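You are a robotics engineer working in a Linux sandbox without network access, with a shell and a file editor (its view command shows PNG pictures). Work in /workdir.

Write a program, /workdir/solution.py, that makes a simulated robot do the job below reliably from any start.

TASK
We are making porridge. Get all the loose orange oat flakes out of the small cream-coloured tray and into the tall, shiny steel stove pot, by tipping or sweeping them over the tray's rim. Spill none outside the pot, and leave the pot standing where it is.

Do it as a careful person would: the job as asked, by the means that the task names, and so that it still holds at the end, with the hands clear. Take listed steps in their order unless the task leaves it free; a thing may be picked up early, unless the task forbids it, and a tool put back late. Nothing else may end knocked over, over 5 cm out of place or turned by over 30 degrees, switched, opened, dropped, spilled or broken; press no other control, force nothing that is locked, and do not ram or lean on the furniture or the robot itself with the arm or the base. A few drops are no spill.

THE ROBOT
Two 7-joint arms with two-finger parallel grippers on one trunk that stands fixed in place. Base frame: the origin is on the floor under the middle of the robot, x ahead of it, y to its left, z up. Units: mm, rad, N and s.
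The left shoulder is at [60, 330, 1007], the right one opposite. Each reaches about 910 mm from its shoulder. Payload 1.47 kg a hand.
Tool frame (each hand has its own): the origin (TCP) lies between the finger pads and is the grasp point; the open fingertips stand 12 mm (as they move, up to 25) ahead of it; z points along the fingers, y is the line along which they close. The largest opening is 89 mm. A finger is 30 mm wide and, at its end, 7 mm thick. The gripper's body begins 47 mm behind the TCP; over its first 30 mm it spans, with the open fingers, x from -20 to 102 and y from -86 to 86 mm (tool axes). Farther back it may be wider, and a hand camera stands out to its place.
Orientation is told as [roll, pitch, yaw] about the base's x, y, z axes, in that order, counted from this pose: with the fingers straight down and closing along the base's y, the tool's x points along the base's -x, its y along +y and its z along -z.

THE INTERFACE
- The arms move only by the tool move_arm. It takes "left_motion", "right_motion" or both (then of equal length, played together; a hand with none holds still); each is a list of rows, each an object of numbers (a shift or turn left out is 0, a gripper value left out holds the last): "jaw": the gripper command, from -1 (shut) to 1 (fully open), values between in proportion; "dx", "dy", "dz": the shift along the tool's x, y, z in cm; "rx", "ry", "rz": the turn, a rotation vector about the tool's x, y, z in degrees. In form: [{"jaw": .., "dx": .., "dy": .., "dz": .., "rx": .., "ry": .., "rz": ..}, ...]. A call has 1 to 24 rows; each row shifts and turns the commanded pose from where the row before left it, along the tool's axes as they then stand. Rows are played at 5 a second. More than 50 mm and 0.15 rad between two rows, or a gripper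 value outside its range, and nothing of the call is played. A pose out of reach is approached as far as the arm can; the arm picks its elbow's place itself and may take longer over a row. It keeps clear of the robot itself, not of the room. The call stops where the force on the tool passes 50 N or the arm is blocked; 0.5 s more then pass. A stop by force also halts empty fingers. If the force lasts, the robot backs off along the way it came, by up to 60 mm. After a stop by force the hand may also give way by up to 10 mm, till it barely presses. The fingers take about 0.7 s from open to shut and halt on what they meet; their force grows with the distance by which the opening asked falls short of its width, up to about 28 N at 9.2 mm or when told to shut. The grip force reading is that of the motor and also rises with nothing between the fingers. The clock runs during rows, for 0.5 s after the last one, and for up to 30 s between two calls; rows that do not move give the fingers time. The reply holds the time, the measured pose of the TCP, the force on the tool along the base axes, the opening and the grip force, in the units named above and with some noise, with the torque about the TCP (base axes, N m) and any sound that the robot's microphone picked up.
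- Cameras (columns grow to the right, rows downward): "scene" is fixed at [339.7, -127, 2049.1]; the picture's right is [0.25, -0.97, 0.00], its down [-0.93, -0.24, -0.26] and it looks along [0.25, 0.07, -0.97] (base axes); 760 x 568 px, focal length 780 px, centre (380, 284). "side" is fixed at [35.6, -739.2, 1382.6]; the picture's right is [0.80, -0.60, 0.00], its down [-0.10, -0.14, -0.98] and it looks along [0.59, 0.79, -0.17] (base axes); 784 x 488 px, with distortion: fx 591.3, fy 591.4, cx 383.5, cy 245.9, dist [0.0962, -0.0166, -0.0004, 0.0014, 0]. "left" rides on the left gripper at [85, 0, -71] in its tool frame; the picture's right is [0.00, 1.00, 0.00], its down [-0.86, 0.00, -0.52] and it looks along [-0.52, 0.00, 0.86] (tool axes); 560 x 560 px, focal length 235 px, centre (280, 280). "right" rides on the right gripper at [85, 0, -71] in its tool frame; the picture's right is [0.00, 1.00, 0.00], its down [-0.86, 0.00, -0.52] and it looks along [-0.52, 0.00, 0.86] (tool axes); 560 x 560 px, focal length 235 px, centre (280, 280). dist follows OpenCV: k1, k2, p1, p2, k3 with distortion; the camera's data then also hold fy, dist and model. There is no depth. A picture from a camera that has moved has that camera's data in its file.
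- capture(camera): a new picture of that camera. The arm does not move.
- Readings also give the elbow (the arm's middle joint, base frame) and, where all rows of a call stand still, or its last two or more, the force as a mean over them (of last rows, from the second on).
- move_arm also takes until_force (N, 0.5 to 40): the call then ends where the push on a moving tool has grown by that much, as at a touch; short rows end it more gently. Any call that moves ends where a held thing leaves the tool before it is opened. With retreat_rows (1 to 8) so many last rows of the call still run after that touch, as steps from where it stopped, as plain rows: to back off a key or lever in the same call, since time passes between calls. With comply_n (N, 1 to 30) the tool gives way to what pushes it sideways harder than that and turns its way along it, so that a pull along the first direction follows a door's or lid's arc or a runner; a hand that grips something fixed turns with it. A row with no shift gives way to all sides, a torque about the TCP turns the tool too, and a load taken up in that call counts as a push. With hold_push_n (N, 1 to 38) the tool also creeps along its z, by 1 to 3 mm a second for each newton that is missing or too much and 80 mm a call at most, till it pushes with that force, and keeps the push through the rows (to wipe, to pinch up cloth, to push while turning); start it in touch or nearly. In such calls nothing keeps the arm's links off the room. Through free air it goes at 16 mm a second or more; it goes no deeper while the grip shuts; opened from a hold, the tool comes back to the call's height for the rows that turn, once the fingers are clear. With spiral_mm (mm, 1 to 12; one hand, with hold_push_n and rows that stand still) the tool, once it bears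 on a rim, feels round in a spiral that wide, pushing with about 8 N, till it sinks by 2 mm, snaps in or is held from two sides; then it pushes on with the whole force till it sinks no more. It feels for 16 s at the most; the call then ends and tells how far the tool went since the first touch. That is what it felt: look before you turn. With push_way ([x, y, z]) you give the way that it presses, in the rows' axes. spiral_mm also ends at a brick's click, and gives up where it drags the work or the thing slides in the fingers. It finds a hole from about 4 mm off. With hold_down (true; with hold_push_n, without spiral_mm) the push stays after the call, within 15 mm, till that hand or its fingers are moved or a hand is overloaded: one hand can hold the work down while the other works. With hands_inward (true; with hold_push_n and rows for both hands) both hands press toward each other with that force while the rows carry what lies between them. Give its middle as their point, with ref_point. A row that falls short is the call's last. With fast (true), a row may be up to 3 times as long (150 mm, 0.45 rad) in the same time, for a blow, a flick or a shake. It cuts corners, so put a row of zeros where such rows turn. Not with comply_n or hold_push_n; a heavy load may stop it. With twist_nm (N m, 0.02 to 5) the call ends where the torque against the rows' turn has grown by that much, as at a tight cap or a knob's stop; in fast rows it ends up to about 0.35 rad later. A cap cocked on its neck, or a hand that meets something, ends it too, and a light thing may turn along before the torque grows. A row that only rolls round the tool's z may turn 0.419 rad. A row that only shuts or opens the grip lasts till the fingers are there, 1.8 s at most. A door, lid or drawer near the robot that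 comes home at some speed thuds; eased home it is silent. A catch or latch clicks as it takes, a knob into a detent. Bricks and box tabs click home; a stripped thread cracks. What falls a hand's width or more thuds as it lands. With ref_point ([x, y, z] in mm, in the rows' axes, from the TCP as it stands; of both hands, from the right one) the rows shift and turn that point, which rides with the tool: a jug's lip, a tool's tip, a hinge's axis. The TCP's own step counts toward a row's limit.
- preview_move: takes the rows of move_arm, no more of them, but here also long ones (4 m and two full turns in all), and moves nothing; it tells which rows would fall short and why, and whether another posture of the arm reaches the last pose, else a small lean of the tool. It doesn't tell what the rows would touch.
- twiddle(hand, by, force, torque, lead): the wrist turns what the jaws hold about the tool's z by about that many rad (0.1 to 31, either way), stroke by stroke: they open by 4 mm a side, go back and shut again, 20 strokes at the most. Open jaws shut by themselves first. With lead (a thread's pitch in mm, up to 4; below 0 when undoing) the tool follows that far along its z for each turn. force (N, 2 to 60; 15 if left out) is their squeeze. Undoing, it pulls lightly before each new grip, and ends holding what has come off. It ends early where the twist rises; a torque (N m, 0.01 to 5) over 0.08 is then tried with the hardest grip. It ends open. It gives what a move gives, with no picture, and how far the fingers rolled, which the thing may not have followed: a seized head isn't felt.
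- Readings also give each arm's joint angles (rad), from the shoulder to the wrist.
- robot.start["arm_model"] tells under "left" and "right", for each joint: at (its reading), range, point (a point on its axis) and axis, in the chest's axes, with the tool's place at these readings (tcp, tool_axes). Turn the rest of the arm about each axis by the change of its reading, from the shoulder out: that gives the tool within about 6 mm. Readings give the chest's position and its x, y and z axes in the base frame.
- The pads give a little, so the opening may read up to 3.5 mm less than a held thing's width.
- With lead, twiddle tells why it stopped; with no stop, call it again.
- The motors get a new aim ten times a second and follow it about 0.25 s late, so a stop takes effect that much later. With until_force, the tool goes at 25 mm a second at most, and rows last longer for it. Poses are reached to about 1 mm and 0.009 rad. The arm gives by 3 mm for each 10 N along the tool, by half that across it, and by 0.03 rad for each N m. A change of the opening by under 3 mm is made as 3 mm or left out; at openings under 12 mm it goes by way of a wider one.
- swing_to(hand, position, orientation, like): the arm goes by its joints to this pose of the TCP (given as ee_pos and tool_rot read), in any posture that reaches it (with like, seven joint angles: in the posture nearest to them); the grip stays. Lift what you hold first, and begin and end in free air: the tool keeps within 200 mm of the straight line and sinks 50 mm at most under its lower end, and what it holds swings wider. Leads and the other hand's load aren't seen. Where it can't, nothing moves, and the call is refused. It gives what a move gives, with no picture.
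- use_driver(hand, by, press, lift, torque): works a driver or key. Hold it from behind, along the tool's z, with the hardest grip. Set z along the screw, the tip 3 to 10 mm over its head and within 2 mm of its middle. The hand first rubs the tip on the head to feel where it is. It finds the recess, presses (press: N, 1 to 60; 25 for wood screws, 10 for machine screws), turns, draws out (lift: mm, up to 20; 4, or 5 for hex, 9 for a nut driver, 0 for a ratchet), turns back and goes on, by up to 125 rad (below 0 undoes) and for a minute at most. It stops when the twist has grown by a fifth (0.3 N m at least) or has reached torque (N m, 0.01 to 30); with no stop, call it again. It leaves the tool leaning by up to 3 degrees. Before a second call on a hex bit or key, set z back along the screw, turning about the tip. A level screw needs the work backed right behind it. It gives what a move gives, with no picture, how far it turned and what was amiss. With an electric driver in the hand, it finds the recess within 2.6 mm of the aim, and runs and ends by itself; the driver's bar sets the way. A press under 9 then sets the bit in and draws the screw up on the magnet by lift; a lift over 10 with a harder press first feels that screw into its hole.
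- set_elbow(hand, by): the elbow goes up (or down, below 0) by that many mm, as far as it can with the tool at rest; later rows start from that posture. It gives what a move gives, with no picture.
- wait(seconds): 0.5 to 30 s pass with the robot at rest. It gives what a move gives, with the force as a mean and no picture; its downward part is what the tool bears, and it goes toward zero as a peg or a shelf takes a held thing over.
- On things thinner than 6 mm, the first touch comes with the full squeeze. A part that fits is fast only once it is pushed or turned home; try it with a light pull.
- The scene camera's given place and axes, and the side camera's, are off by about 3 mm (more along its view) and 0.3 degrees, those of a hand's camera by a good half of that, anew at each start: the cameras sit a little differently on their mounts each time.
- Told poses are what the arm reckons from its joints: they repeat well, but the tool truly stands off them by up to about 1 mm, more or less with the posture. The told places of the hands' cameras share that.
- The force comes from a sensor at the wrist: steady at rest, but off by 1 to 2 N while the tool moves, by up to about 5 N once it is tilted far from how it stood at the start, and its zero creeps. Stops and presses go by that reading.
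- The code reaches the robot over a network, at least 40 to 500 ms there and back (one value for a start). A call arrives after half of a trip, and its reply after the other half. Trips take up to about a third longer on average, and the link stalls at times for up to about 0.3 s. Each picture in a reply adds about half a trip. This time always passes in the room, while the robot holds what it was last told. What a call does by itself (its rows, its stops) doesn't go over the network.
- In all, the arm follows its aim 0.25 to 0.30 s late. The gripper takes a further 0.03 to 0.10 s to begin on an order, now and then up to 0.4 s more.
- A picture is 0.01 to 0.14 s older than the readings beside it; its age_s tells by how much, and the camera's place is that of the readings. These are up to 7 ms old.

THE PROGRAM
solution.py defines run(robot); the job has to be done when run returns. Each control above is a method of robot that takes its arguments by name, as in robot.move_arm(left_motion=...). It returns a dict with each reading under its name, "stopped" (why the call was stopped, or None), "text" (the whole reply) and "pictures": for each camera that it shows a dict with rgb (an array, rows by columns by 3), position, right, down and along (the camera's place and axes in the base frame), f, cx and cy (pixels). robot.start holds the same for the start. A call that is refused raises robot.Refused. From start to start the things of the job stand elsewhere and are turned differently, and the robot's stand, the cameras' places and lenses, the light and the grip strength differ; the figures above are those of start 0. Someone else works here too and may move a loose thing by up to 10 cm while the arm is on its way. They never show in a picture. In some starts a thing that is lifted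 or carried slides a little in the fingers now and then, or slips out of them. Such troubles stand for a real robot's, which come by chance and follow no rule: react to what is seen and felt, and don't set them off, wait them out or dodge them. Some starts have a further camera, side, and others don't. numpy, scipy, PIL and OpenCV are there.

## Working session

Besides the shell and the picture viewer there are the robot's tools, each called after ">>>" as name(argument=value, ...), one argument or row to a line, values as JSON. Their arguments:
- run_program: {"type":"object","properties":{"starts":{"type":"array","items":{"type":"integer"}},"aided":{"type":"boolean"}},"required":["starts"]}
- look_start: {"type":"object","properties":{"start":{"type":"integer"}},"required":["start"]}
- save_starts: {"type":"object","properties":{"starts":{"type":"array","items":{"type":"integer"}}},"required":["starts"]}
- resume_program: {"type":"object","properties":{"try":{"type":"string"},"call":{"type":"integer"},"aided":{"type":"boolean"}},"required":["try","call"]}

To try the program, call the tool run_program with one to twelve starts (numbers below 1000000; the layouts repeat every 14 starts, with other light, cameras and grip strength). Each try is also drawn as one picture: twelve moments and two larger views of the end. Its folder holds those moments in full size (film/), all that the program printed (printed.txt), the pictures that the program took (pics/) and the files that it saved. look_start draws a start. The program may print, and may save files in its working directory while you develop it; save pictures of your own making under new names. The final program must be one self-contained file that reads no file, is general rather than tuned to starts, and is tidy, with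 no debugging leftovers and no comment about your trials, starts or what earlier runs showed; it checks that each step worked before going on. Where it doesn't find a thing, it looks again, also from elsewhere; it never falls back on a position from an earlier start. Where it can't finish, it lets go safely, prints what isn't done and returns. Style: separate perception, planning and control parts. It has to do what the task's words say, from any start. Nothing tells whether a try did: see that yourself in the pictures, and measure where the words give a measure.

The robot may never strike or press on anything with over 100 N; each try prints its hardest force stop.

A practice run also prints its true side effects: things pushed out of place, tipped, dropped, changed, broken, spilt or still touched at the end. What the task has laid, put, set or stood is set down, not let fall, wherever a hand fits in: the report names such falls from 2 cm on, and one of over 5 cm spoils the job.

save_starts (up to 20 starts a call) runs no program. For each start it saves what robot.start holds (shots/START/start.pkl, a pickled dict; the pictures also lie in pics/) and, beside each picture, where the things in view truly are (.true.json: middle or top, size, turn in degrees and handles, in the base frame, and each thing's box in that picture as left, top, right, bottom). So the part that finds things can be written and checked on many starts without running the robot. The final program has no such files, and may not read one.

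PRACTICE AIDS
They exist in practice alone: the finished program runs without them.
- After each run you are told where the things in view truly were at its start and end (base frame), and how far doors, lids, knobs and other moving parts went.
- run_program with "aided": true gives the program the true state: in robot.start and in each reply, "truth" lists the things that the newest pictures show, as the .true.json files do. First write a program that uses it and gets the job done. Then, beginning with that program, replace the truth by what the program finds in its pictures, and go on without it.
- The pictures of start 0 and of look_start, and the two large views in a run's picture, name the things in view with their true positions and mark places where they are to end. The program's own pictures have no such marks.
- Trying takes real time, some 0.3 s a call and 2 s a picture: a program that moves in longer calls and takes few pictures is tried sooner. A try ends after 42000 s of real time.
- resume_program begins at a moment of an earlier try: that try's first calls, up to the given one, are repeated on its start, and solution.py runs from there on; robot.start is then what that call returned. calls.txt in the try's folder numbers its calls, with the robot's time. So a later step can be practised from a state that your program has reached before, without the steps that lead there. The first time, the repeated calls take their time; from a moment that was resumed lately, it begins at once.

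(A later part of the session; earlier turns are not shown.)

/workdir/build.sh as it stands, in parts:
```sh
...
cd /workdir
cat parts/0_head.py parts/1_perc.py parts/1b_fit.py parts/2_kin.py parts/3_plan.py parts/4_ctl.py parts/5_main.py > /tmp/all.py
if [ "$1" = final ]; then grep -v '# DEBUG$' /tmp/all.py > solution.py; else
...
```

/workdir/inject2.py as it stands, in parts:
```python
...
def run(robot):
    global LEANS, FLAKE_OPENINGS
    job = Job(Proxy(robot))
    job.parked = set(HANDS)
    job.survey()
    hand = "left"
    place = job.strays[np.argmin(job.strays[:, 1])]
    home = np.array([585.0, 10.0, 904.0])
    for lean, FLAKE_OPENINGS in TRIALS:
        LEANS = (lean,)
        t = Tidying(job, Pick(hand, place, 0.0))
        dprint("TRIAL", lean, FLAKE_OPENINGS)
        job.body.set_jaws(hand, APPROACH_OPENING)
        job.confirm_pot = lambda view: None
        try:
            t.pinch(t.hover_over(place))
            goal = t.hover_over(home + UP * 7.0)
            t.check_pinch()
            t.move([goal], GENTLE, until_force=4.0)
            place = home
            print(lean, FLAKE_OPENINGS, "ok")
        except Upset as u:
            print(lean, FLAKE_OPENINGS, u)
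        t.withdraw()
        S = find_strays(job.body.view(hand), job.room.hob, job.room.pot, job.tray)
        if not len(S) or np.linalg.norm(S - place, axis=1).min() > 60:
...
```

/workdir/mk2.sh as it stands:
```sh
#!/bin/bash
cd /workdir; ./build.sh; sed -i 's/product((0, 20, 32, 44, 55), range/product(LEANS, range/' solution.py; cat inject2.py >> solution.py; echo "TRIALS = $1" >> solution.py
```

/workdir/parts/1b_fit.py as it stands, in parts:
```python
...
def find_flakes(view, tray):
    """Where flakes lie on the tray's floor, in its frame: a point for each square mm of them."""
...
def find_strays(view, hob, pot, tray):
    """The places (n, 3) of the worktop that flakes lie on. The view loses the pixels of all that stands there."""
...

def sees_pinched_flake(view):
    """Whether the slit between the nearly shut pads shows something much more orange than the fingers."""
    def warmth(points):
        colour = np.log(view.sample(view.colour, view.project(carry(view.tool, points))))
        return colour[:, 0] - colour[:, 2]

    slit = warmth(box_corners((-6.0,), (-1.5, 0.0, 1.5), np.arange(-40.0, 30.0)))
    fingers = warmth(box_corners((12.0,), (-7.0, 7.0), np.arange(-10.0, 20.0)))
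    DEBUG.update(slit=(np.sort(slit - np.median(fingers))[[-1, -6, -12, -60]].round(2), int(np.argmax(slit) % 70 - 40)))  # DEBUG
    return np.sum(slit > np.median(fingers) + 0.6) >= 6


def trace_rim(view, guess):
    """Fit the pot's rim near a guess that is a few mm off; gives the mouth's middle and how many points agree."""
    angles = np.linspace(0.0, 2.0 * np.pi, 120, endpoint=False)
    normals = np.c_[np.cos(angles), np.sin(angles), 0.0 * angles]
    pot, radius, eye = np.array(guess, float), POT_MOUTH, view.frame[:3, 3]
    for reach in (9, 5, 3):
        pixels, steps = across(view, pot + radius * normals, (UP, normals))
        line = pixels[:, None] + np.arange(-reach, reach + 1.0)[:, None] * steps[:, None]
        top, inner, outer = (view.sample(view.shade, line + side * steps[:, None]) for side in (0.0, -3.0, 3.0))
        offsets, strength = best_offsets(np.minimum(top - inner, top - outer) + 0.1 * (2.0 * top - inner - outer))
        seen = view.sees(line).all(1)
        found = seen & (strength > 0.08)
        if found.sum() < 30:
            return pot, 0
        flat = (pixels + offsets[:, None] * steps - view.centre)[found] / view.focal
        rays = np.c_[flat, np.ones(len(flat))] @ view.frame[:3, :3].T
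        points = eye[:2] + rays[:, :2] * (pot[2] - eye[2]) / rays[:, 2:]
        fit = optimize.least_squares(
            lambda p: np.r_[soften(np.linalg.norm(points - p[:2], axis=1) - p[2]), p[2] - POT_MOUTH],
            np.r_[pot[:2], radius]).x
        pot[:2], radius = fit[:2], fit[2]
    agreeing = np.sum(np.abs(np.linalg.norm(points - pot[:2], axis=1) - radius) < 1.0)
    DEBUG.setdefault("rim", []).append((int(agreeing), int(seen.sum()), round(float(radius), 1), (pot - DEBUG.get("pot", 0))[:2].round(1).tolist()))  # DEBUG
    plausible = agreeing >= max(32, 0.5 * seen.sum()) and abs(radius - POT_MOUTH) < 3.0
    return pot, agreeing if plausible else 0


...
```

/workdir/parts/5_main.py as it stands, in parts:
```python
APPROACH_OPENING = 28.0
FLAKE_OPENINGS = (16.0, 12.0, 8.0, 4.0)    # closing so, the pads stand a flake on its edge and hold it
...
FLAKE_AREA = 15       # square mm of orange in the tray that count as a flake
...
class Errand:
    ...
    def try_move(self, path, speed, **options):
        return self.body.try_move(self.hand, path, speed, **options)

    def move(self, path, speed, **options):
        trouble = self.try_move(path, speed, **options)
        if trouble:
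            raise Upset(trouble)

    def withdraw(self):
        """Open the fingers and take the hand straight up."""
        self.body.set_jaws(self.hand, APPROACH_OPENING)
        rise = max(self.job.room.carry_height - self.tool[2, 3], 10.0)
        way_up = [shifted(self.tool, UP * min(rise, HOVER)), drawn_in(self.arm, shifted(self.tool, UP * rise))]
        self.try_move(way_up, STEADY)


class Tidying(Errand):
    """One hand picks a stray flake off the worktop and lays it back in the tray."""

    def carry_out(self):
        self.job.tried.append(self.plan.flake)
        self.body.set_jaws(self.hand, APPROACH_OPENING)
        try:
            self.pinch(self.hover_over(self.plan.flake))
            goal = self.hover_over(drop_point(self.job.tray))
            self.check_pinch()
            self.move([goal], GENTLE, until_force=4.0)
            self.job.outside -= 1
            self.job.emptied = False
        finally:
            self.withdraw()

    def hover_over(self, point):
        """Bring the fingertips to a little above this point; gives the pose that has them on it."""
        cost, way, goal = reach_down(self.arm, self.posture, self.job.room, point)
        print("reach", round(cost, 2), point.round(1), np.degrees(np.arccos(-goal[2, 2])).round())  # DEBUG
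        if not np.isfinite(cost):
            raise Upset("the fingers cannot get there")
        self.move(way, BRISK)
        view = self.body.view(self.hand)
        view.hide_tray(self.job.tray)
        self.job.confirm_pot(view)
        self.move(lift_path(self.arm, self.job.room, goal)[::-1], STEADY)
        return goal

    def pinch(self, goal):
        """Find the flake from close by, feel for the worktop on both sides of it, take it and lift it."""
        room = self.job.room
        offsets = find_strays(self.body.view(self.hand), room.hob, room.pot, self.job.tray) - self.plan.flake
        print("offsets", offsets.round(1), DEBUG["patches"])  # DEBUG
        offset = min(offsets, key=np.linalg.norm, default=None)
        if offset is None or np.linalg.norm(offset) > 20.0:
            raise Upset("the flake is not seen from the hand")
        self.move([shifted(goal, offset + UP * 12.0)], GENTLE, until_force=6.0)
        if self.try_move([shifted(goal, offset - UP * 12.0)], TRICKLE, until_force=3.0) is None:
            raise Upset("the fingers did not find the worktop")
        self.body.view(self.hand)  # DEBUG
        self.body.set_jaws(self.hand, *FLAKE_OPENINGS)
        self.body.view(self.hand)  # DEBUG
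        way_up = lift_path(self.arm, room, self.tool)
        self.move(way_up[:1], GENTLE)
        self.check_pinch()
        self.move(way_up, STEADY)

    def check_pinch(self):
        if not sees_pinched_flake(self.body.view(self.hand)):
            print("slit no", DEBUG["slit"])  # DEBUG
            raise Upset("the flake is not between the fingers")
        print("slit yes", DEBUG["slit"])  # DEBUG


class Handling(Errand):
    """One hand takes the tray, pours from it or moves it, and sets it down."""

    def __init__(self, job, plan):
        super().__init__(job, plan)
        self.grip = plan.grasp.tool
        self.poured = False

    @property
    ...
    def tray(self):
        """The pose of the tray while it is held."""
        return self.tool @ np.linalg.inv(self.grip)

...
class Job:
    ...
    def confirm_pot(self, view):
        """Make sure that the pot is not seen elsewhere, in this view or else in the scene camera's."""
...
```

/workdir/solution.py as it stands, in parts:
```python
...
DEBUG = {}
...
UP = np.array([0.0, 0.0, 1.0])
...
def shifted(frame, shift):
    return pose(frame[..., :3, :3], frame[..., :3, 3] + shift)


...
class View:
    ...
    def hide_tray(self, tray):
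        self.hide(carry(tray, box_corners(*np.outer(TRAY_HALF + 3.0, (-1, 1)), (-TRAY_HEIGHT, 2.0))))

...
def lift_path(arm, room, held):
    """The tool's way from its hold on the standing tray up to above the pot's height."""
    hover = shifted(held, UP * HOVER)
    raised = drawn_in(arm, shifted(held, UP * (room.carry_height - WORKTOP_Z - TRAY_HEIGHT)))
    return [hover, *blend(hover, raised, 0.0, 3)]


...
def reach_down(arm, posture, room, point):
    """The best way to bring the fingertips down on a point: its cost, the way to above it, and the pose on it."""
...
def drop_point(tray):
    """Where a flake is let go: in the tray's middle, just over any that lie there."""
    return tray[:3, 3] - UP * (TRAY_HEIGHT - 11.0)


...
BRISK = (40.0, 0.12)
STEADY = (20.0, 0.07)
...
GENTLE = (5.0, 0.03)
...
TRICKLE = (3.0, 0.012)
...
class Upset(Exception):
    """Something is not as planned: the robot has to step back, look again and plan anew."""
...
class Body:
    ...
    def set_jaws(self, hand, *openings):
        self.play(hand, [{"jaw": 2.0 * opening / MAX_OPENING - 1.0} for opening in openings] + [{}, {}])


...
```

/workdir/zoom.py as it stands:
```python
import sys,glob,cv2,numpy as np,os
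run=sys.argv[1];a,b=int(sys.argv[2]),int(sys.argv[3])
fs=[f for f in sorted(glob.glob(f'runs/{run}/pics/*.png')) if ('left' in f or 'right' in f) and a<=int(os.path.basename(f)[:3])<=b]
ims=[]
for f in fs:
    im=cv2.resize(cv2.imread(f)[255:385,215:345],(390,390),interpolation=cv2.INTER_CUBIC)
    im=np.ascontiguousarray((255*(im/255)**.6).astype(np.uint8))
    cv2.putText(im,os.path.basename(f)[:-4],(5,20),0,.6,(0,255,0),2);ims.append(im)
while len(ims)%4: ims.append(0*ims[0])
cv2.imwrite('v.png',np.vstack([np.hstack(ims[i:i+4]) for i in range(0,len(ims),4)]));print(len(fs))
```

```bash
cd /workdir; cat runs/024_start367/debug.txt | cut -c1-220; ls runs/024_start367/pics
```

```text
survey 1 False [[546. 135. 904.]
 [592.  48. 904.]] [528. -82. 904.] [ 738.6 -130.3 1094. ] [693.4 128.5] 14.3 -1.0 0.88
TRIAL 0 (16.0, 12.0, 8.0, 4.0)
    141.9 l 3 [341.7, 460.6, 1306.8] [-0.473, -0.223, 0.024, 1.227, 0.012, 2.136, 1.995] [0.5, -0.1, -0.2] 28.1 0.1 
reach 0.08 [592.1  47.9 904. ] 0.0
    145.4 l 14 [538.8, 76.6, 1152.4] [0.08, 0.361, 0.588, 1.087, -0.202, 1.752, 2.346] [0.4, -0.3, -0.2] 28.1 0.1 
    148.7 l 12 [593.2, 48.5, 973.9] [0.07, 0.515, 0.565, 1.405, -0.279, 1.299, 2.395] [0.3, -0.9, -0.4] 28.1 0.1 
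offsets [[-41.5  87.5   0. ]
 [  4.8  -3.    0. ]] [29, 37]
    152.0 l 9 [596.3, 44.5, 941.1] [0.08, 0.548, 0.548, 1.45, -0.295, 1.223, 2.409] [0.5, -0.7, -0.5] 28.1 0.2 
    154.1 l 11 [597.1, 44.8, 929.2] [0.084, 0.559, 0.539, 1.466, -0.295, 1.199, 2.409] [0.5, -0.6, -0.1] 28.1 0.2 stopped in row 8 (left hand): the force on the tool changed by as much as was asked; the commanded pose no
    157.0 l 6 [597.0, 44.8, 929.3] [0.084, 0.559, 0.539, 1.466, -0.295, 1.199, 2.409] [0.5, -0.6, -0.3] 4.4 0.1 
    160.3 l 12 [596.4, 44.8, 974.1] [0.098, 0.531, 0.539, 1.374, -0.272, 1.311, 2.391] [0.1, -0.6, -0.3] 4.4 0.0 
slit no (array([0.39, 0.28, 0.16, 0.01], dtype=float32), 24)
    162.2 l 3 [596.4, 45.0, 973.9] [0.098, 0.532, 0.539, 1.374, -0.272, 1.311, 2.391] [0.0, -0.7, -0.4] 27.8 0.1 
    165.5 l 13 [532.4, 79.3, 1164.2] [0.11, 0.332, 0.534, 1.084, -0.169, 1.766, 2.332] [0.2, -0.6, -0.3] 27.8 0.1 
TRIAL 0 (16.0, 12.0, 8.0, 4.0)
    167.7 l 3 [532.6, 79.2, 1163.8] [0.11, 0.333, 0.534, 1.084, -0.169, 1.766, 2.332] [0.2, -0.5, -0.3] 27.8 0.1 
reach 0.05 [616.7  32.9 904. ] 0.0
    169.5 l 5 [538.5, 74.8, 1154.2] [0.096, 0.358, 0.569, 1.086, -0.192, 1.751, 1.997] [-0.1, -0.6, 0.5] 27.8 0.0 
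    172.9 l 13 [617.8, 32.8, 974.2] [0.147, 0.637, 0.534, 1.21, -0.314, 1.374, 2.053] [0.7, -0.7, 0.3] 27.8 0.0 
offsets [[-67.7 102.9   0. ]
 [ -1.   -0.    0. ]] [28, 33]
    176.2 l 9 [615.3, 33.1, 940.7] [0.108, 0.646, 0.565, 1.307, -0.344, 1.285, 2.077] [0.3, -0.4, -0.2] 27.8 0.1 
    178.3 l 10 [616.3, 32.9, 929.2] [0.11, 0.656, 0.557, 1.325, -0.346, 1.257, 2.07] [0.5, -0.4, -0.3] 27.8 0.1 stopped in row 8 (left hand): the force on the tool changed by as much as was asked; the commanded pose now 
    180.6 l 6 [616.3, 33.0, 929.3] [0.11, 0.654, 0.559, 1.325, -0.346, 1.257, 2.07] [0.4, -0.3, -0.5] 3.3 0.1 
    183.9 l 12 [615.4, 33.2, 973.8] [0.129, 0.632, 0.555, 1.227, -0.325, 1.368, 2.053] [0.5, -0.2, -0.3] 3.3 0.0 
slit no (array([0.27, 0.21, 0.18, 0.09], dtype=float32), -35)
    185.6 l 3 [615.4, 33.3, 973.8] [0.129, 0.632, 0.557, 1.227, -0.325, 1.368, 2.053] [0.4, -0.1, -0.4] 28.1 0.1 
    188.9 l 13 [531.6, 78.4, 1164.0] [0.089, 0.328, 0.565, 1.094, -0.178, 1.759, 1.986] [0.3, -0.6, -0.5] 28.1 0.1 
TRIAL 0 (16.0, 12.0, 8.0, 4.0)
    191.1 l 3 [531.6, 78.2, 1163.7] [0.089, 0.33, 0.565, 1.093, -0.18, 1.759, 1.986] [0.5, -0.5, -0.4] 28.1 0.0 
reach 0.01 [635.1  51.7 904. ] 0.0
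    192.5 l 3 [547.8, 94.4, 1154.0] [0.063, 0.344, 0.548, 1.103, -0.18, 1.737, 1.946] [0.5, -0.9, -0.3] 28.1 0.0 
    196.0 l 13 [634.3, 51.3, 973.0] [0.134, 0.665, 0.511, 1.161, -0.307, 1.393, 2.005] [0.5, -0.5, 0.0] 28.1 0.1 
offsets [[-86.3  83.7   0. ]] [28]
    198.0 l 3 [634.6, 51.4, 973.5] [0.134, 0.667, 0.511, 1.157, -0.307, 1.393, 2.005] [0.3, -0.4, -0.3] 28.1 0.1 
    201.5 l 14 [540.3, 96.9, 1164.0] [0.042, 0.337, 0.578, 1.086, -0.18, 1.77, 1.958] [0.4, -0.6, -0.5] 28.1 0.0 
TRIAL 20 (16.0, 12.0, 8.0, 4.0)
    203.6 l 3 [540.4, 96.9, 1163.7] [0.042, 0.337, 0.578, 1.086, -0.18, 1.77, 1.958] [0.4, -0.5, -0.4] 28.1 0.1 
reach 0.49 [635.7  50.8 904. ] 20.0
    207.3 l 15 [624.4, 59.3, 1156.9] [-0.021, 0.394, 0.752, 1.18, -0.483, 1.389, 0.674] [0.9, -0.9, -1.3] 28.1 0.0 
    210.6 l 12 [639.3, 51.6, 978.0] [-0.082, 0.452, 0.707, 1.621, -0.588, 0.93, 0.831] [0.7, -1.2, -1.0] 28.1 0.0 
offsets [] []
    212.5 l 3 [639.4, 51.5, 978.3] [-0.084, 0.452, 0.707, 1.621, -0.586, 0.93, 0.829] [0.9, -1.0, -1.1] 28.1 0.0 
    215.6 l 12 [619.7, 62.8, 1163.3] [-0.014, 0.372, 0.728, 1.185, -0.457, 1.395, 0.661] [1.4, -1.2, -1.3] 28.1 0.2 
    221.7 l 23 [340.2, 460.2, 1307.4] [-0.672, -0.232, 0.169, 1.23, 0.044, 2.136, 1.953] [0.4, -0.2, -0.4] 28.1 0.1 
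survey 1 False [[546. 135. 904.]
 [631.  55. 904.]] [528. -82. 904.] [ 738.5 -130.3 1094. ] [693.4 128.5] 14.3 -1.0 0.87
TRIAL 20 (16.0, 12.0, 8.0, 4.0)
    225.0 l 3 [340.4, 459.8, 1307.1] [-0.67, -0.232, 0.169, 1.232, 0.042, 2.136, 1.951] [0.5, -0.4, -0.2] 28.1 0.0 
reach 0.54 [630.9  55.1 904. ] 20.0
    229.2 l 17 [590.8, 87.6, 1158.6] [0.068, 0.414, 0.749, 1.1, -0.627, 1.669, 1.388] [0.4, -1.2, -1.2] 28.1 0.0 
    232.4 l 12 [634.2, 58.1, 977.3] [0.03, 0.585, 0.737, 1.398, -0.754, 1.292, 1.578] [0.6, -1.5, -0.8] 28.1 0.2 
offsets [] []
    234.3 l 3 [634.2, 58.3, 977.5] [0.03, 0.585, 0.737, 1.4, -0.754, 1.292, 1.578] [0.7, -1.4, -0.9] 28.1 0.0 
    237.4 l 12 [583.9, 89.7, 1164.8] [0.056, 0.384, 0.747, 1.121, -0.604, 1.665, 1.375] [0.6, -1.3, -1.4] 28.1 0.2 
    242.4 l 17 [340.2, 459.4, 1306.2] [-0.614, -0.23, 0.127, 1.232, 0.035, 2.138, 1.977] [0.6, 0.2, -0.4] 28.1 0.0 
survey 1 False [[546. 135. 904.]
 [631.  55. 904.]] [528. -82. 904.] [ 738.5 -130.3 1094. ] [693.4 128.5] 14.3 -1.0 0.88
TRIAL 44 (16.0, 12.0, 8.0, 4.0)
    245.8 l 3 [340.2, 458.9, 1306.3] [-0.613, -0.23, 0.129, 1.232, 0.035, 2.138, 1.977] [0.6, -0.4, -0.4] 28.1 0.0 
reach 0.98 [630.9  55.1 904. ] 44.0
    250.7 l 21 [623.3, 52.1, 1156.6] [-0.061, 0.258, 0.857, 1.506, -0.944, 1.204, 1.332] [0.6, -2.5, -1.8] 28.1 0.3 
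    254.0 l 12 [624.1, 53.3, 976.4] [-0.049, 0.372, 0.77, 1.836, -1.213, 0.949, 1.709] [0.6, -2.6, -2.1] 28.1 0.0 
offsets [[-84.7  83.1   0. ]
 [  3.3  -2.4   0. ]] [8, 37]
    257.0 l 9 [626.7, 50.1, 953.3] [-0.023, 0.415, 0.744, 1.84, -1.265, 0.934, 1.752] [1.3, -2.3, -2.0] 28.1 0.1 stopped in row 8 (left hand): the force on the tool changed by as much as was asked; the commanded pose now
    258.2 l 3 [626.6, 51.2, 953.7] [-0.026, 0.412, 0.744, 1.843, -1.264, 0.93, 1.752] [0.9, -2.3, -2.3] 28.1 0.1 
    261.5 l 13 [626.4, 51.3, 1163.8] [-0.016, 0.258, 0.805, 1.477, -0.925, 1.206, 1.306] [1.1, -2.5, -2.4] 28.1 0.2 
TRIAL 44 (16.0, 12.0, 8.0, 4.0)
    263.9 l 3 [626.5, 51.4, 1163.5] [-0.016, 0.26, 0.805, 1.478, -0.925, 1.204, 1.306] [1.2, -2.4, -2.3] 28.1 0.0 
reach 0.77 [632.7  51.8 904. ] 44.0
    265.2 l 3 [626.2, 49.3, 1157.7] [-0.005, 0.267, 0.799, 1.482, -0.937, 1.208, 1.328] [1.0, -2.2, -2.1] 28.1 0.1 
    268.5 l 12 [624.8, 48.3, 976.1] [-0.002, 0.374, 0.726, 1.822, -1.199, 0.948, 1.707] [1.2, -2.7, -2.0] 28.1 0.2 
offsets [[-86.4  84.5   0. ]
 [  1.8   1.1   0. ]] [21, 37]
    271.5 l 9 [627.2, 49.3, 952.1] [-0.021, 0.421, 0.744, 1.834, -1.258, 0.935, 1.745] [1.2, -2.1, -1.9] 28.1 0.0 stopped in row 9 (left hand): the force on the tool changed by as much as was asked; the commanded pose no
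    272.8 l 3 [626.9, 49.9, 952.5] [-0.023, 0.417, 0.744, 1.838, -1.257, 0.932, 1.745] [1.3, -2.0, -1.8] 28.1 0.1 
    276.1 l 13 [627.1, 50.3, 1163.9] [-0.01, 0.269, 0.805, 1.463, -0.923, 1.216, 1.299] [0.8, -2.1, -2.2] 28.1 0.2 
088_scene.json
088_scene.png
089_left.json
089_left.png
090_right.json
090_right.png
091_scene.json
091_scene.png
094_left.json
094_left.png
097_left.json
097_left.png
100_left.json
100_left.png
103_left.json
103_left.png
105_left.json
105_left.png
109_left.json
109_left.png
112_left.json
112_left.png
114_left.json
114_left.png
118_left.json
118_left.png
120_left.json
120_left.png
122_left.json
122_left.png
126_left.json
126_left.png
129_left.json
129_left.png
132_left.json
132_left.png
135_left.json
135_left.png
139_left.json
139_left.png
141_left.json
141_left.png
144_left.json
144_left.png
147_scene.json
147_scene.png
150_left.json
150_left.png
152_left.json
152_left.png
156_left.json
156_left.png
158_scene.json
158_scene.png
161_left.json
161_left.png
163_left.json
163_left.png
168_left.json
168_left.png
171_left.json
171_left.png
173_left.json
173_left.png
178_left.json
178_left.png
```

```bash
cd /workdir; python3 zoom.py 024_start367 94 141
```

```text
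17
```

View /workdir/v.png

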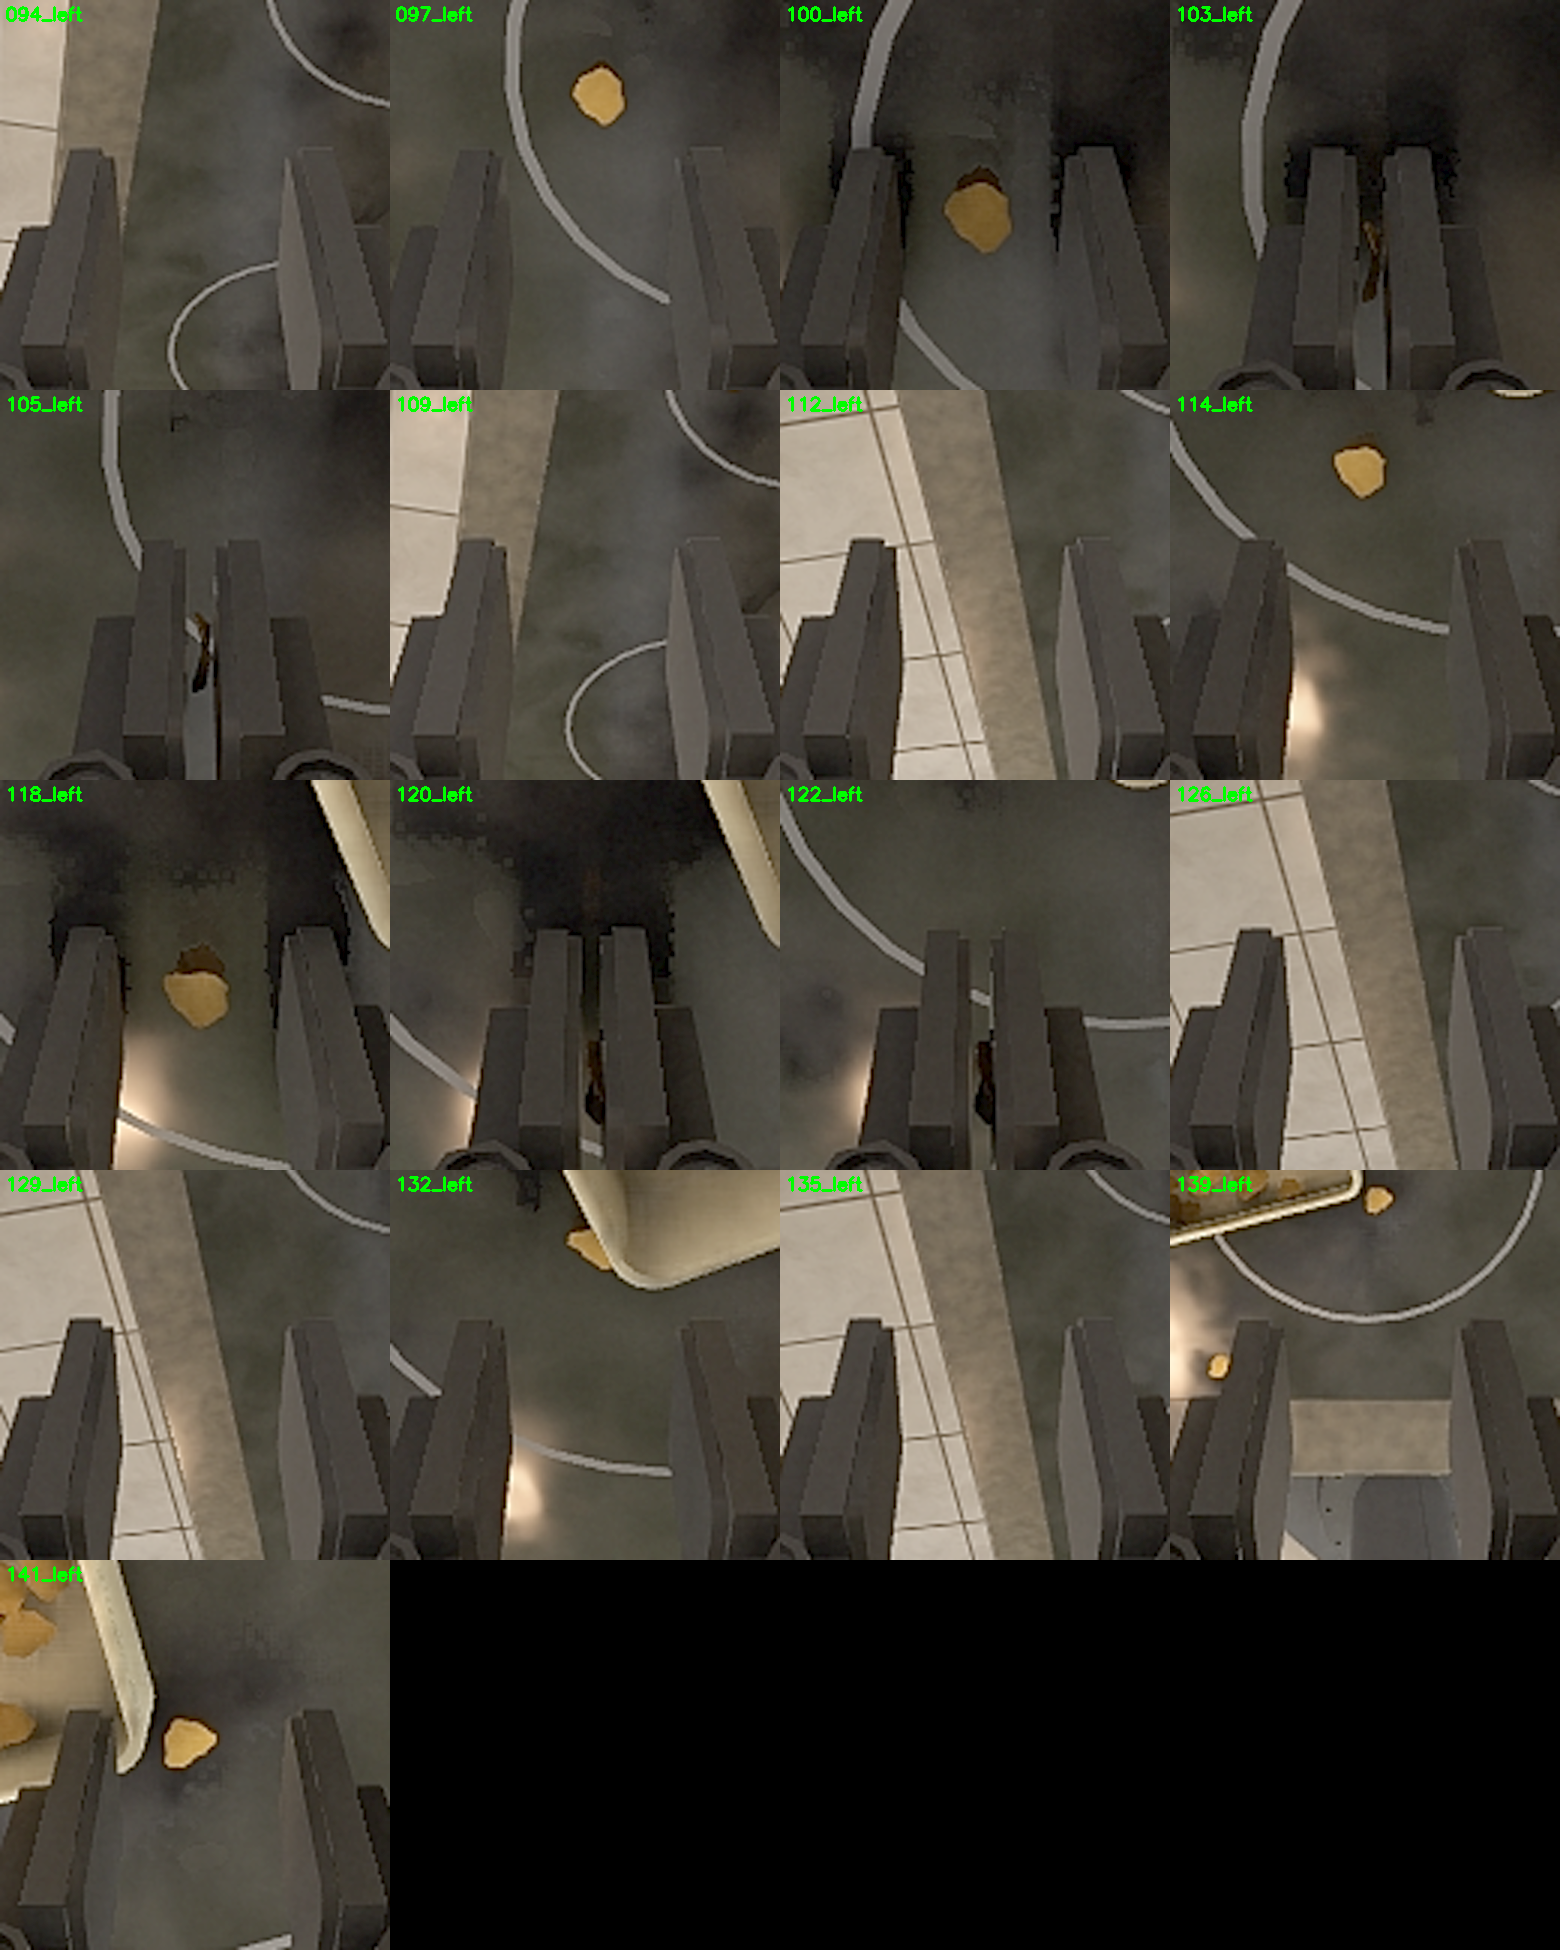

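```bash
cd /workdir; cat ed.py; python3 - <<'EOF'
from ed import E
s=open('parts/1b_fit.py').read()
a=s.index('def sees_pinched_flake');b=s.index('def trace_rim')
open('parts/1b_fit.py','w').write(s[:a]+s[b:])
s=open('parts/5_main.py').read()
a=s.index('class Tidying(Errand)');b=s.index('class Handling(Errand)')
new='''class Tidying(Errand):
    """One hand picks a stray flake off the worktop and lays it back in the tray."""

    def carry_out(self):
        self.job.tried.append(self.plan.flake)
        self.body.set_jaws(self.hand, APPROACH_OPENING)
        try:
            self.pinch(self.hover_over(self.plan.flake)[0])
            goal, before = self.hover_over(drop_point(self.job.tray))
            self.job.emptied = False
            self.move([goal], GENTLE, until_force=4.0)
        finally:
            self.withdraw()
        after = len(find_flakes(self.body.view(self.hand), self.job.tray))
        print("in tray", before, after)  # DEBUG
        if after < before + FLAKE_AREA:
            raise Upset("the flake is not seen in the tray")
        self.job.outside -= 1

    def hover_over(self, point):
        """Bring the fingertips over a point; gives the pose that has them on it, and the area of flakes in the tray."""
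        cost, way, goal = reach_down(self.arm, self.posture, self.job.room, point)
        print("reach", round(cost, 2), point.round(1), np.degrees(np.arccos(-goal[2, 2])).round())  # DEBUG
        if not np.isfinite(cost):
            raise Upset("the fingers cannot get there")
        self.move(way, BRISK)
        view = self.body.view(self.hand)
        in_tray = len(find_flakes(view, self.job.tray))
        view.hide_tray(self.job.tray)
        self.job.confirm_pot(view)
        self.move(lift_path(self.arm, self.job.room, goal)[::-1], STEADY)
        return goal, in_tray

    def sight_flake(self):
        """How far the flake lies from where it was seen before, or None if it is not there."""
        room = self.job.room
        offsets = find_strays(self.body.view(self.hand), room.hob, room.pot, self.job.tray) - self.plan.flake
        print("offsets", offsets.round(1), DEBUG["patches"])  # DEBUG
        return min((offset for offset in offsets if np.linalg.norm(offset) < 20.0), key=np.linalg.norm, default=None)

    def pinch(self, goal):
        """Find the flake from close by, feel for the worktop on both sides of it, take it and lift it."""
        offset = self.sight_flake()
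        if offset is None:
            raise Upset("the flake is not seen from the hand")
        self.move([shifted(goal, offset + UP * 12.0)], GENTLE, until_force=6.0)
        if self.try_move([shifted(goal, offset - UP * 12.0)], TRICKLE, until_force=3.0) is None:
            raise Upset("the fingers did not find the worktop")
        self.body.view(self.hand)  # DEBUG
        self.body.set_jaws(self.hand, *FLAKE_OPENINGS)
        self.body.view(self.hand)  # DEBUG
        way_up = lift_path(self.arm, self.job.room, self.tool)
        self.move(way_up[:1], GENTLE)
        left = self.sight_flake()
        if left is not None and np.linalg.norm(left - offset) < 9.0:
            raise Upset("the flake has stayed on the worktop")
        self.move(way_up, STEADY)


'''
open('parts/5_main.py','w').write(s[:a]+new+s[b:])
s=open('inject2.py').read()
s=s.replace('t.pinch(t.hover_over(place))','t.pinch(t.hover_over(place)[0])').replace('goal = t.hover_over(home + UP * 7.0)\n            t.check_pinch()','LEANS = (0,)\n            goal = t.hover_over(home + UP * 3.0)[0]\n            job.body.view(hand)').replace('[585.0, 10.0, 904.0]','[590.0, 10.0, 904.0]')
open('inject2.py','w').write(s)
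EOF
./mk2.sh '[(l,(16.,12.,8.,4.)) for l in (0,20,32,44,55,0,20,32,44,55)]'; tail -32 solution.py
```

```text
class E:
    def __init__(s,p): s.p=p;s.s=open(p).read()
    def rep(s,a,b,n=1):
        assert s.s.count(a)==n,(a,s.s.count(a))
        s.s=s.s.replace(a,b);open(s.p,'w').write(s.s)
    def span(s,a,b,new):
        i=s.s.index(a);j=s.s.index(b,i) if b else len(s.s)
        s.rep(s.s[i:j],new)
1596 solution.py
def run(robot):
    global LEANS, FLAKE_OPENINGS
    job = Job(Proxy(robot))
    job.parked = set(HANDS)
    job.survey()
    hand = "left"
    place = job.strays[np.argmin(job.strays[:, 1])]
    home = np.array([590.0, 10.0, 904.0])
    for lean, FLAKE_OPENINGS in TRIALS:
        LEANS = (lean,)
        t = Tidying(job, Pick(hand, place, 0.0))
        dprint("TRIAL", lean, FLAKE_OPENINGS)
        job.body.set_jaws(hand, APPROACH_OPENING)
        job.confirm_pot = lambda view: None
        try:
            t.pinch(t.hover_over(place)[0])
            LEANS = (0,)
            goal = t.hover_over(home + UP * 3.0)[0]
            job.body.view(hand)
            t.move([goal], GENTLE, until_force=4.0)
            place = home
            print(lean, FLAKE_OPENINGS, "ok")
        except Upset as u:
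            print(lean, FLAKE_OPENINGS, u)
        t.withdraw()
        S = find_strays(job.body.view(hand), job.room.hob, job.room.pot, job.tray)
        if not len(S) or np.linalg.norm(S - place, axis=1).min() > 60:
            job.parked.discard(hand); job.park(hand); job.survey(); S = job.strays
        print("   strays", S.round().tolist())
        if not len(S): return
        place = S[np.argmin(np.linalg.norm(S - place, axis=1))]
TRIALS = [(l,(16.,12.,8.,4.)) for l in (0,20,32,44,55,0,20,32,44,55)]
```

>>> resume_program(
  try="020_start367",
  call=67,
)

```text
start 367: the program ran to its end; ended at 511 s after 204 calls; force stops 0; side effects: none; picture: runs/025_start367/film.png
truly, at the start (base frame, mm): nut tray middle [645.0, 152.0, 921.0], turned 8.0 degrees; steel stove pot middle [745.0, -156.0, 999.0], turned -85.0 degrees
truly, at the end (base frame, mm): nut tray middle [698.0, 126.0, 921.0], turned 14.0 degrees; steel stove pot middle [745.0, -156.0, 999.0], turned -85.0 degrees; hob front left dial middle [498.0, 30.0, 792.0], turned to 0.0 degrees (shut -165.0, open 0.0); hob back left dial middle [498.0, -50.0, 792.0], turned to 0.0 degrees (shut -165.0, open 0.0); sealed jar of instant coffee middle [825.0, 150.0, 949.0], turned 80.0 degrees; hob back right dial middle [498.0, -130.0, 792.0], turned to 0.0 degrees (shut -165.0, open 0.0); capsule coffee machine capsule lid middle [735.0, -590.0, 1184.0], turned to -0.0 degrees (shut 0.0, open 75.0)
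truly, parts that move: capsule coffee machine capsule lid turns from 0 (shut) to 75 (open) degrees: -0 at the start, -0 to -0 on the way, -0 at the end; hob front left dial turns from -165 (shut) to 0 (open) degrees: 0 at the start, 0 to 0 on the way, 0 at the end; hob back left dial turns from -165 (shut) to 0 (open) degrees: 0 at the start, 0 to 0 on the way, 0 at the end; hob back right dial turns from -165 (shut) to 0 (open) degrees: 0 at the start, 0 to 0 on the way, 0 at the end; hob front right dial turns from -165 (shut) to 0 (open) degrees: 0 at the start, 0 to 0 on the way, 0 at the end
0 (16.0, 12.0, 8.0, 4.0) ok
   strays [[546.0, 135.0, 904.0], [599.0, 86.0, 904.0]]
20 (16.0, 12.0, 8.0, 4.0) ok
   strays [[551.0, 134.0, 904.0], [600.0, -4.0, 904.0]]
32 (16.0, 12.0, 8.0, 4.0) ok
   strays [[550.0, 134.0, 904.0], [609.0, -9.0, 904.0]]
44 (16.0, 12.0, 8.0, 4.0) ok
   strays [[550.0, 134.0, 904.0], [608.0, -18.0, 904.0]]
55 (16.0, 12.0, 8.0, 4.0) ok
   strays [[547.0, -30.0, 904.0], [550.0, 134.0, 904.0]]
0 (16.0, 12.0, 8.0, 4.0) ok
   strays [[550.0, 133.0, 904.0], [581.0, -2.0, 904.0]]
20 (16.0, 12.0, 8.0, 4.0) the flake is not seen from the hand
   strays [[546.0, 135.0, 904.0], [576.0, 2.0, 904.0]]
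32 (16.0, 12.0, 8.0, 4.0) ok
   strays [[550.0, 134.0, 904.0], [582.0, 2.0, 904.0]]
44 (16.0, 12.0, 8.0, 4.0) ok
   strays [[550.0, 134.0, 904.0], [607.0, 3.0, 904.0]]
55 (16.0, 12.0, 8.0, 4.0) ok
   strays [[550.0, 134.0, 904.0], [616.0, 2.0, 904.0]]
```

```bash
cd /workdir; grep -n "TRIAL\|offsets\|reach\|stopped" runs/025_start367/debug.txt | cut -c1-170; ls runs/025_start367/pics | grep png | tr '\n' ' '
```

```text
3:TRIAL 0 (16.0, 12.0, 8.0, 4.0)
5:reach 0.08 [592.   47.8 904. ] 0.0
8:offsets [[-41.4  87.6   0. ]
11:    154.1 l 10 [597.0, 44.4, 929.3] [0.089, 0.559, 0.534, 1.464, -0.295, 1.199, 2.41] [0.3, -0.4, 0.4] 28.1 0.1 stopped in row 7 (left hand): the force on the tool cha
14:offsets [[-42.6  87.5   0. ]
17:reach 0.0 [590.  10. 907.] 0.0
26:TRIAL 20 (16.0, 12.0, 8.0, 4.0)
28:reach 0.44 [598.7  86.4 904. ] 20.0
31:offsets [[-48.2  47.5   0. ]
34:    196.7 l 11 [603.3, 88.2, 932.9] [0.201, 0.728, 0.539, 1.173, -0.583, 1.609, 2.482] [-0.5, -1.5, 0.9] 28.5 0.2 stopped in row 7 (left hand): the force on the tool c
37:offsets [[-48.4  47.6   0. ]] [31]
39:reach 0.01 [590.  10. 907.] 0.0
45:TRIAL 32 (16.0, 12.0, 8.0, 4.0)
47:reach 0.75 [599.8  -4.1 904. ] 32.0
50:offsets [[-52.3 140.2   0. ]
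53:    234.2 l 10 [595.2, -4.1, 933.4] [0.148, 0.476, 0.656, 1.717, -0.981, 0.983, 1.614] [1.1, -1.4, -1.0] 28.1 0.2 stopped in row 7 (left hand): the force on the tool c
56:offsets [[-52.1 140.5   0. ]] [37]
58:reach 0.11 [590.  10. 907.] 0.0
64:TRIAL 44 (16.0, 12.0, 8.0, 4.0)
66:reach 0.91 [608.5  -8.8 904. ] 44.0
69:offsets [[-61.6 145.4   0. ]
72:    274.1 l 11 [599.9, -8.0, 932.5] [0.106, 0.367, 0.585, 1.939, -1.33, 0.614, 1.644] [1.7, -1.6, -1.5] 28.1 0.5 stopped in row 8 (left hand): the force on the tool ch
75:offsets [[-61.6 145.4   0. ]] [35]
77:reach 0.14 [590.  10. 907.] 0.0
83:TRIAL 55 (16.0, 12.0, 8.0, 4.0)
85:reach 1.07 [608.2 -18.1 904. ] 55.0
88:offsets [[-60.6 153.8   0. ]
91:    313.4 l 11 [595.2, -21.6, 930.8] [0.344, 0.494, 0.562, 1.803, -1.459, 1.096, 2.044] [1.3, -2.9, -1.4] 28.1 0.0 stopped in row 7 (left hand): the force on the tool 
94:offsets [[-60.6 153.8   0. ]] [40]
96:reach 0.11 [590.  10. 907.] 0.0
102:TRIAL 0 (16.0, 12.0, 8.0, 4.0)
104:reach 0.01 [546.8 -30.4 904. ] 0.0
107:offsets [[0.7 0.9 0. ]] [36]
109:    351.0 l 11 [547.6, -29.3, 929.1] [0.178, 0.571, 0.611, 1.473, -0.339, 1.208, 2.231] [0.1, -0.2, 0.3] 28.1 0.0 stopped in row 8 (left hand): the force on the tool 
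112:offsets [] []
114:reach 0.0 [590.  10. 907.] 0.0
120:TRIAL 20 (16.0, 12.0, 8.0, 4.0)
122:reach 0.45 [580.8  -2.  904. ] 20.0
125:offsets [] []
131:TRIAL 32 (16.0, 12.0, 8.0, 4.0)
133:reach 0.73 [576.1   2.1 904. ] 32.0
136:offsets [[-27.3 133.5   0. ]
139:    408.8 l 11 [578.0, -1.6, 933.3] [0.204, 0.576, 0.721, 1.571, -0.981, 1.286, 1.922] [0.1, -2.0, -0.9] 28.5 0.8 stopped in row 7 (left hand): the force on the tool 
142:offsets [[-27.3 133.3   0. ]] [37]
144:reach 0.07 [590.  10. 907.] 0.0
150:TRIAL 44 (16.0, 12.0, 8.0, 4.0)
152:reach 0.84 [581.5   2.5 904. ] 44.0
155:offsets [[-32.9 132.6   0. ]
158:    446.9 l 10 [575.5, -2.4, 932.6] [0.328, 0.578, 0.646, 1.604, -1.148, 1.36, 2.051] [0.7, -2.7, -1.2] 28.1 0.2 stopped in row 7 (left hand): the force on the tool c
161:offsets [[-32.9 132.6   0. ]] [39]
163:reach 0.07 [590.  10. 907.] 0.0
169:TRIAL 55 (16.0, 12.0, 8.0, 4.0)
171:reach 1.07 [606.9   2.6 904. ] 55.0
174:offsets [[-59.4 132.9   0. ]
177:    486.0 l 11 [592.7, -2.4, 930.8] [0.222, 0.471, 0.665, 1.868, -1.492, 1.098, 2.058] [1.5, -2.6, -1.4] 28.5 0.1 stopped in row 8 (left hand): the force on the tool 
180:offsets [[-59.2 132.9   0. ]] [38]
182:reach 0.11 [590.  10. 907.] 0.0
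089_scene.png 090_left.png 091_right.png 092_scene.png 095_left.png 098_left.png 101_left.png 104_left.png 106_left.png 110_left.png 112_left.png 117_left.png 119_scene.png 122_left.png 125_left.png 128_left.png 130_left.png 133_left.png 136_left.png 138_left.png 143_left.png 146_left.png 149_left.png 152_left.png 154_left.png 156_left.png 160_left.png 162_left.png 167_left.png 170_left.png 172_left.png 176_left.png 178_left.png 180_left.png 183_left.png 186_left.png 190_left.png 193_left.png 196_left.png 199_left.png 201_left.png 203_left.png 207_left.png 209_left.png 213_left.png 216_left.png 219_left.png 222_left.png 224_left.png 226_left.png 229_left.png 232_left.png 236_left.png 239_left.png 241_left.png 245_left.png 247_scene.png 250_left.png 252_left.png 255_left.png 257_left.png 260_left.png 263_left.png 265_left.png 269_left.png 273_left.png 275_left.png 278_left.png 280_left.png 282_left.png 285_left.png 288_left.png 292_left.png 295_left.png 297_left.png 300_left.png 303_left.png 305_left.png 308_left.png 310_left.png 314_left.png 
```

```bash
cd /workdir; cat > t31.py <<'EOF'
import sys,cv2,numpy as np,os
run=sys.argv[1];ids=[int(a) for a in sys.argv[2:]]
ims=[]
for k in ids:
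    f=f'runs/{run}/pics/{k:03d}_left.png'
    im=cv2.resize(cv2.imread(f)[255:385,215:345],(260,260),interpolation=cv2.INTER_CUBIC)
    im=np.ascontiguousarray((255*(im/255)**.6).astype(np.uint8))
    cv2.putText(im,str(k),(5,20),0,.6,(0,255,0),2);ims.append(im)
while len(ims)%6: ims.append(0*ims[0])
cv2.imwrite('v.png',np.vstack([np.hstack(ims[i:i+6]) for i in range(0,len(ims),6)]))
EOF
python3 t31.py 025_start367 125 128 130 133 136 138  149 152 154 156 160 162  172 176 178 180 183 186  196 199 201 203 207 209 241 245 252 255 257 260
```

```text
(no output)
```

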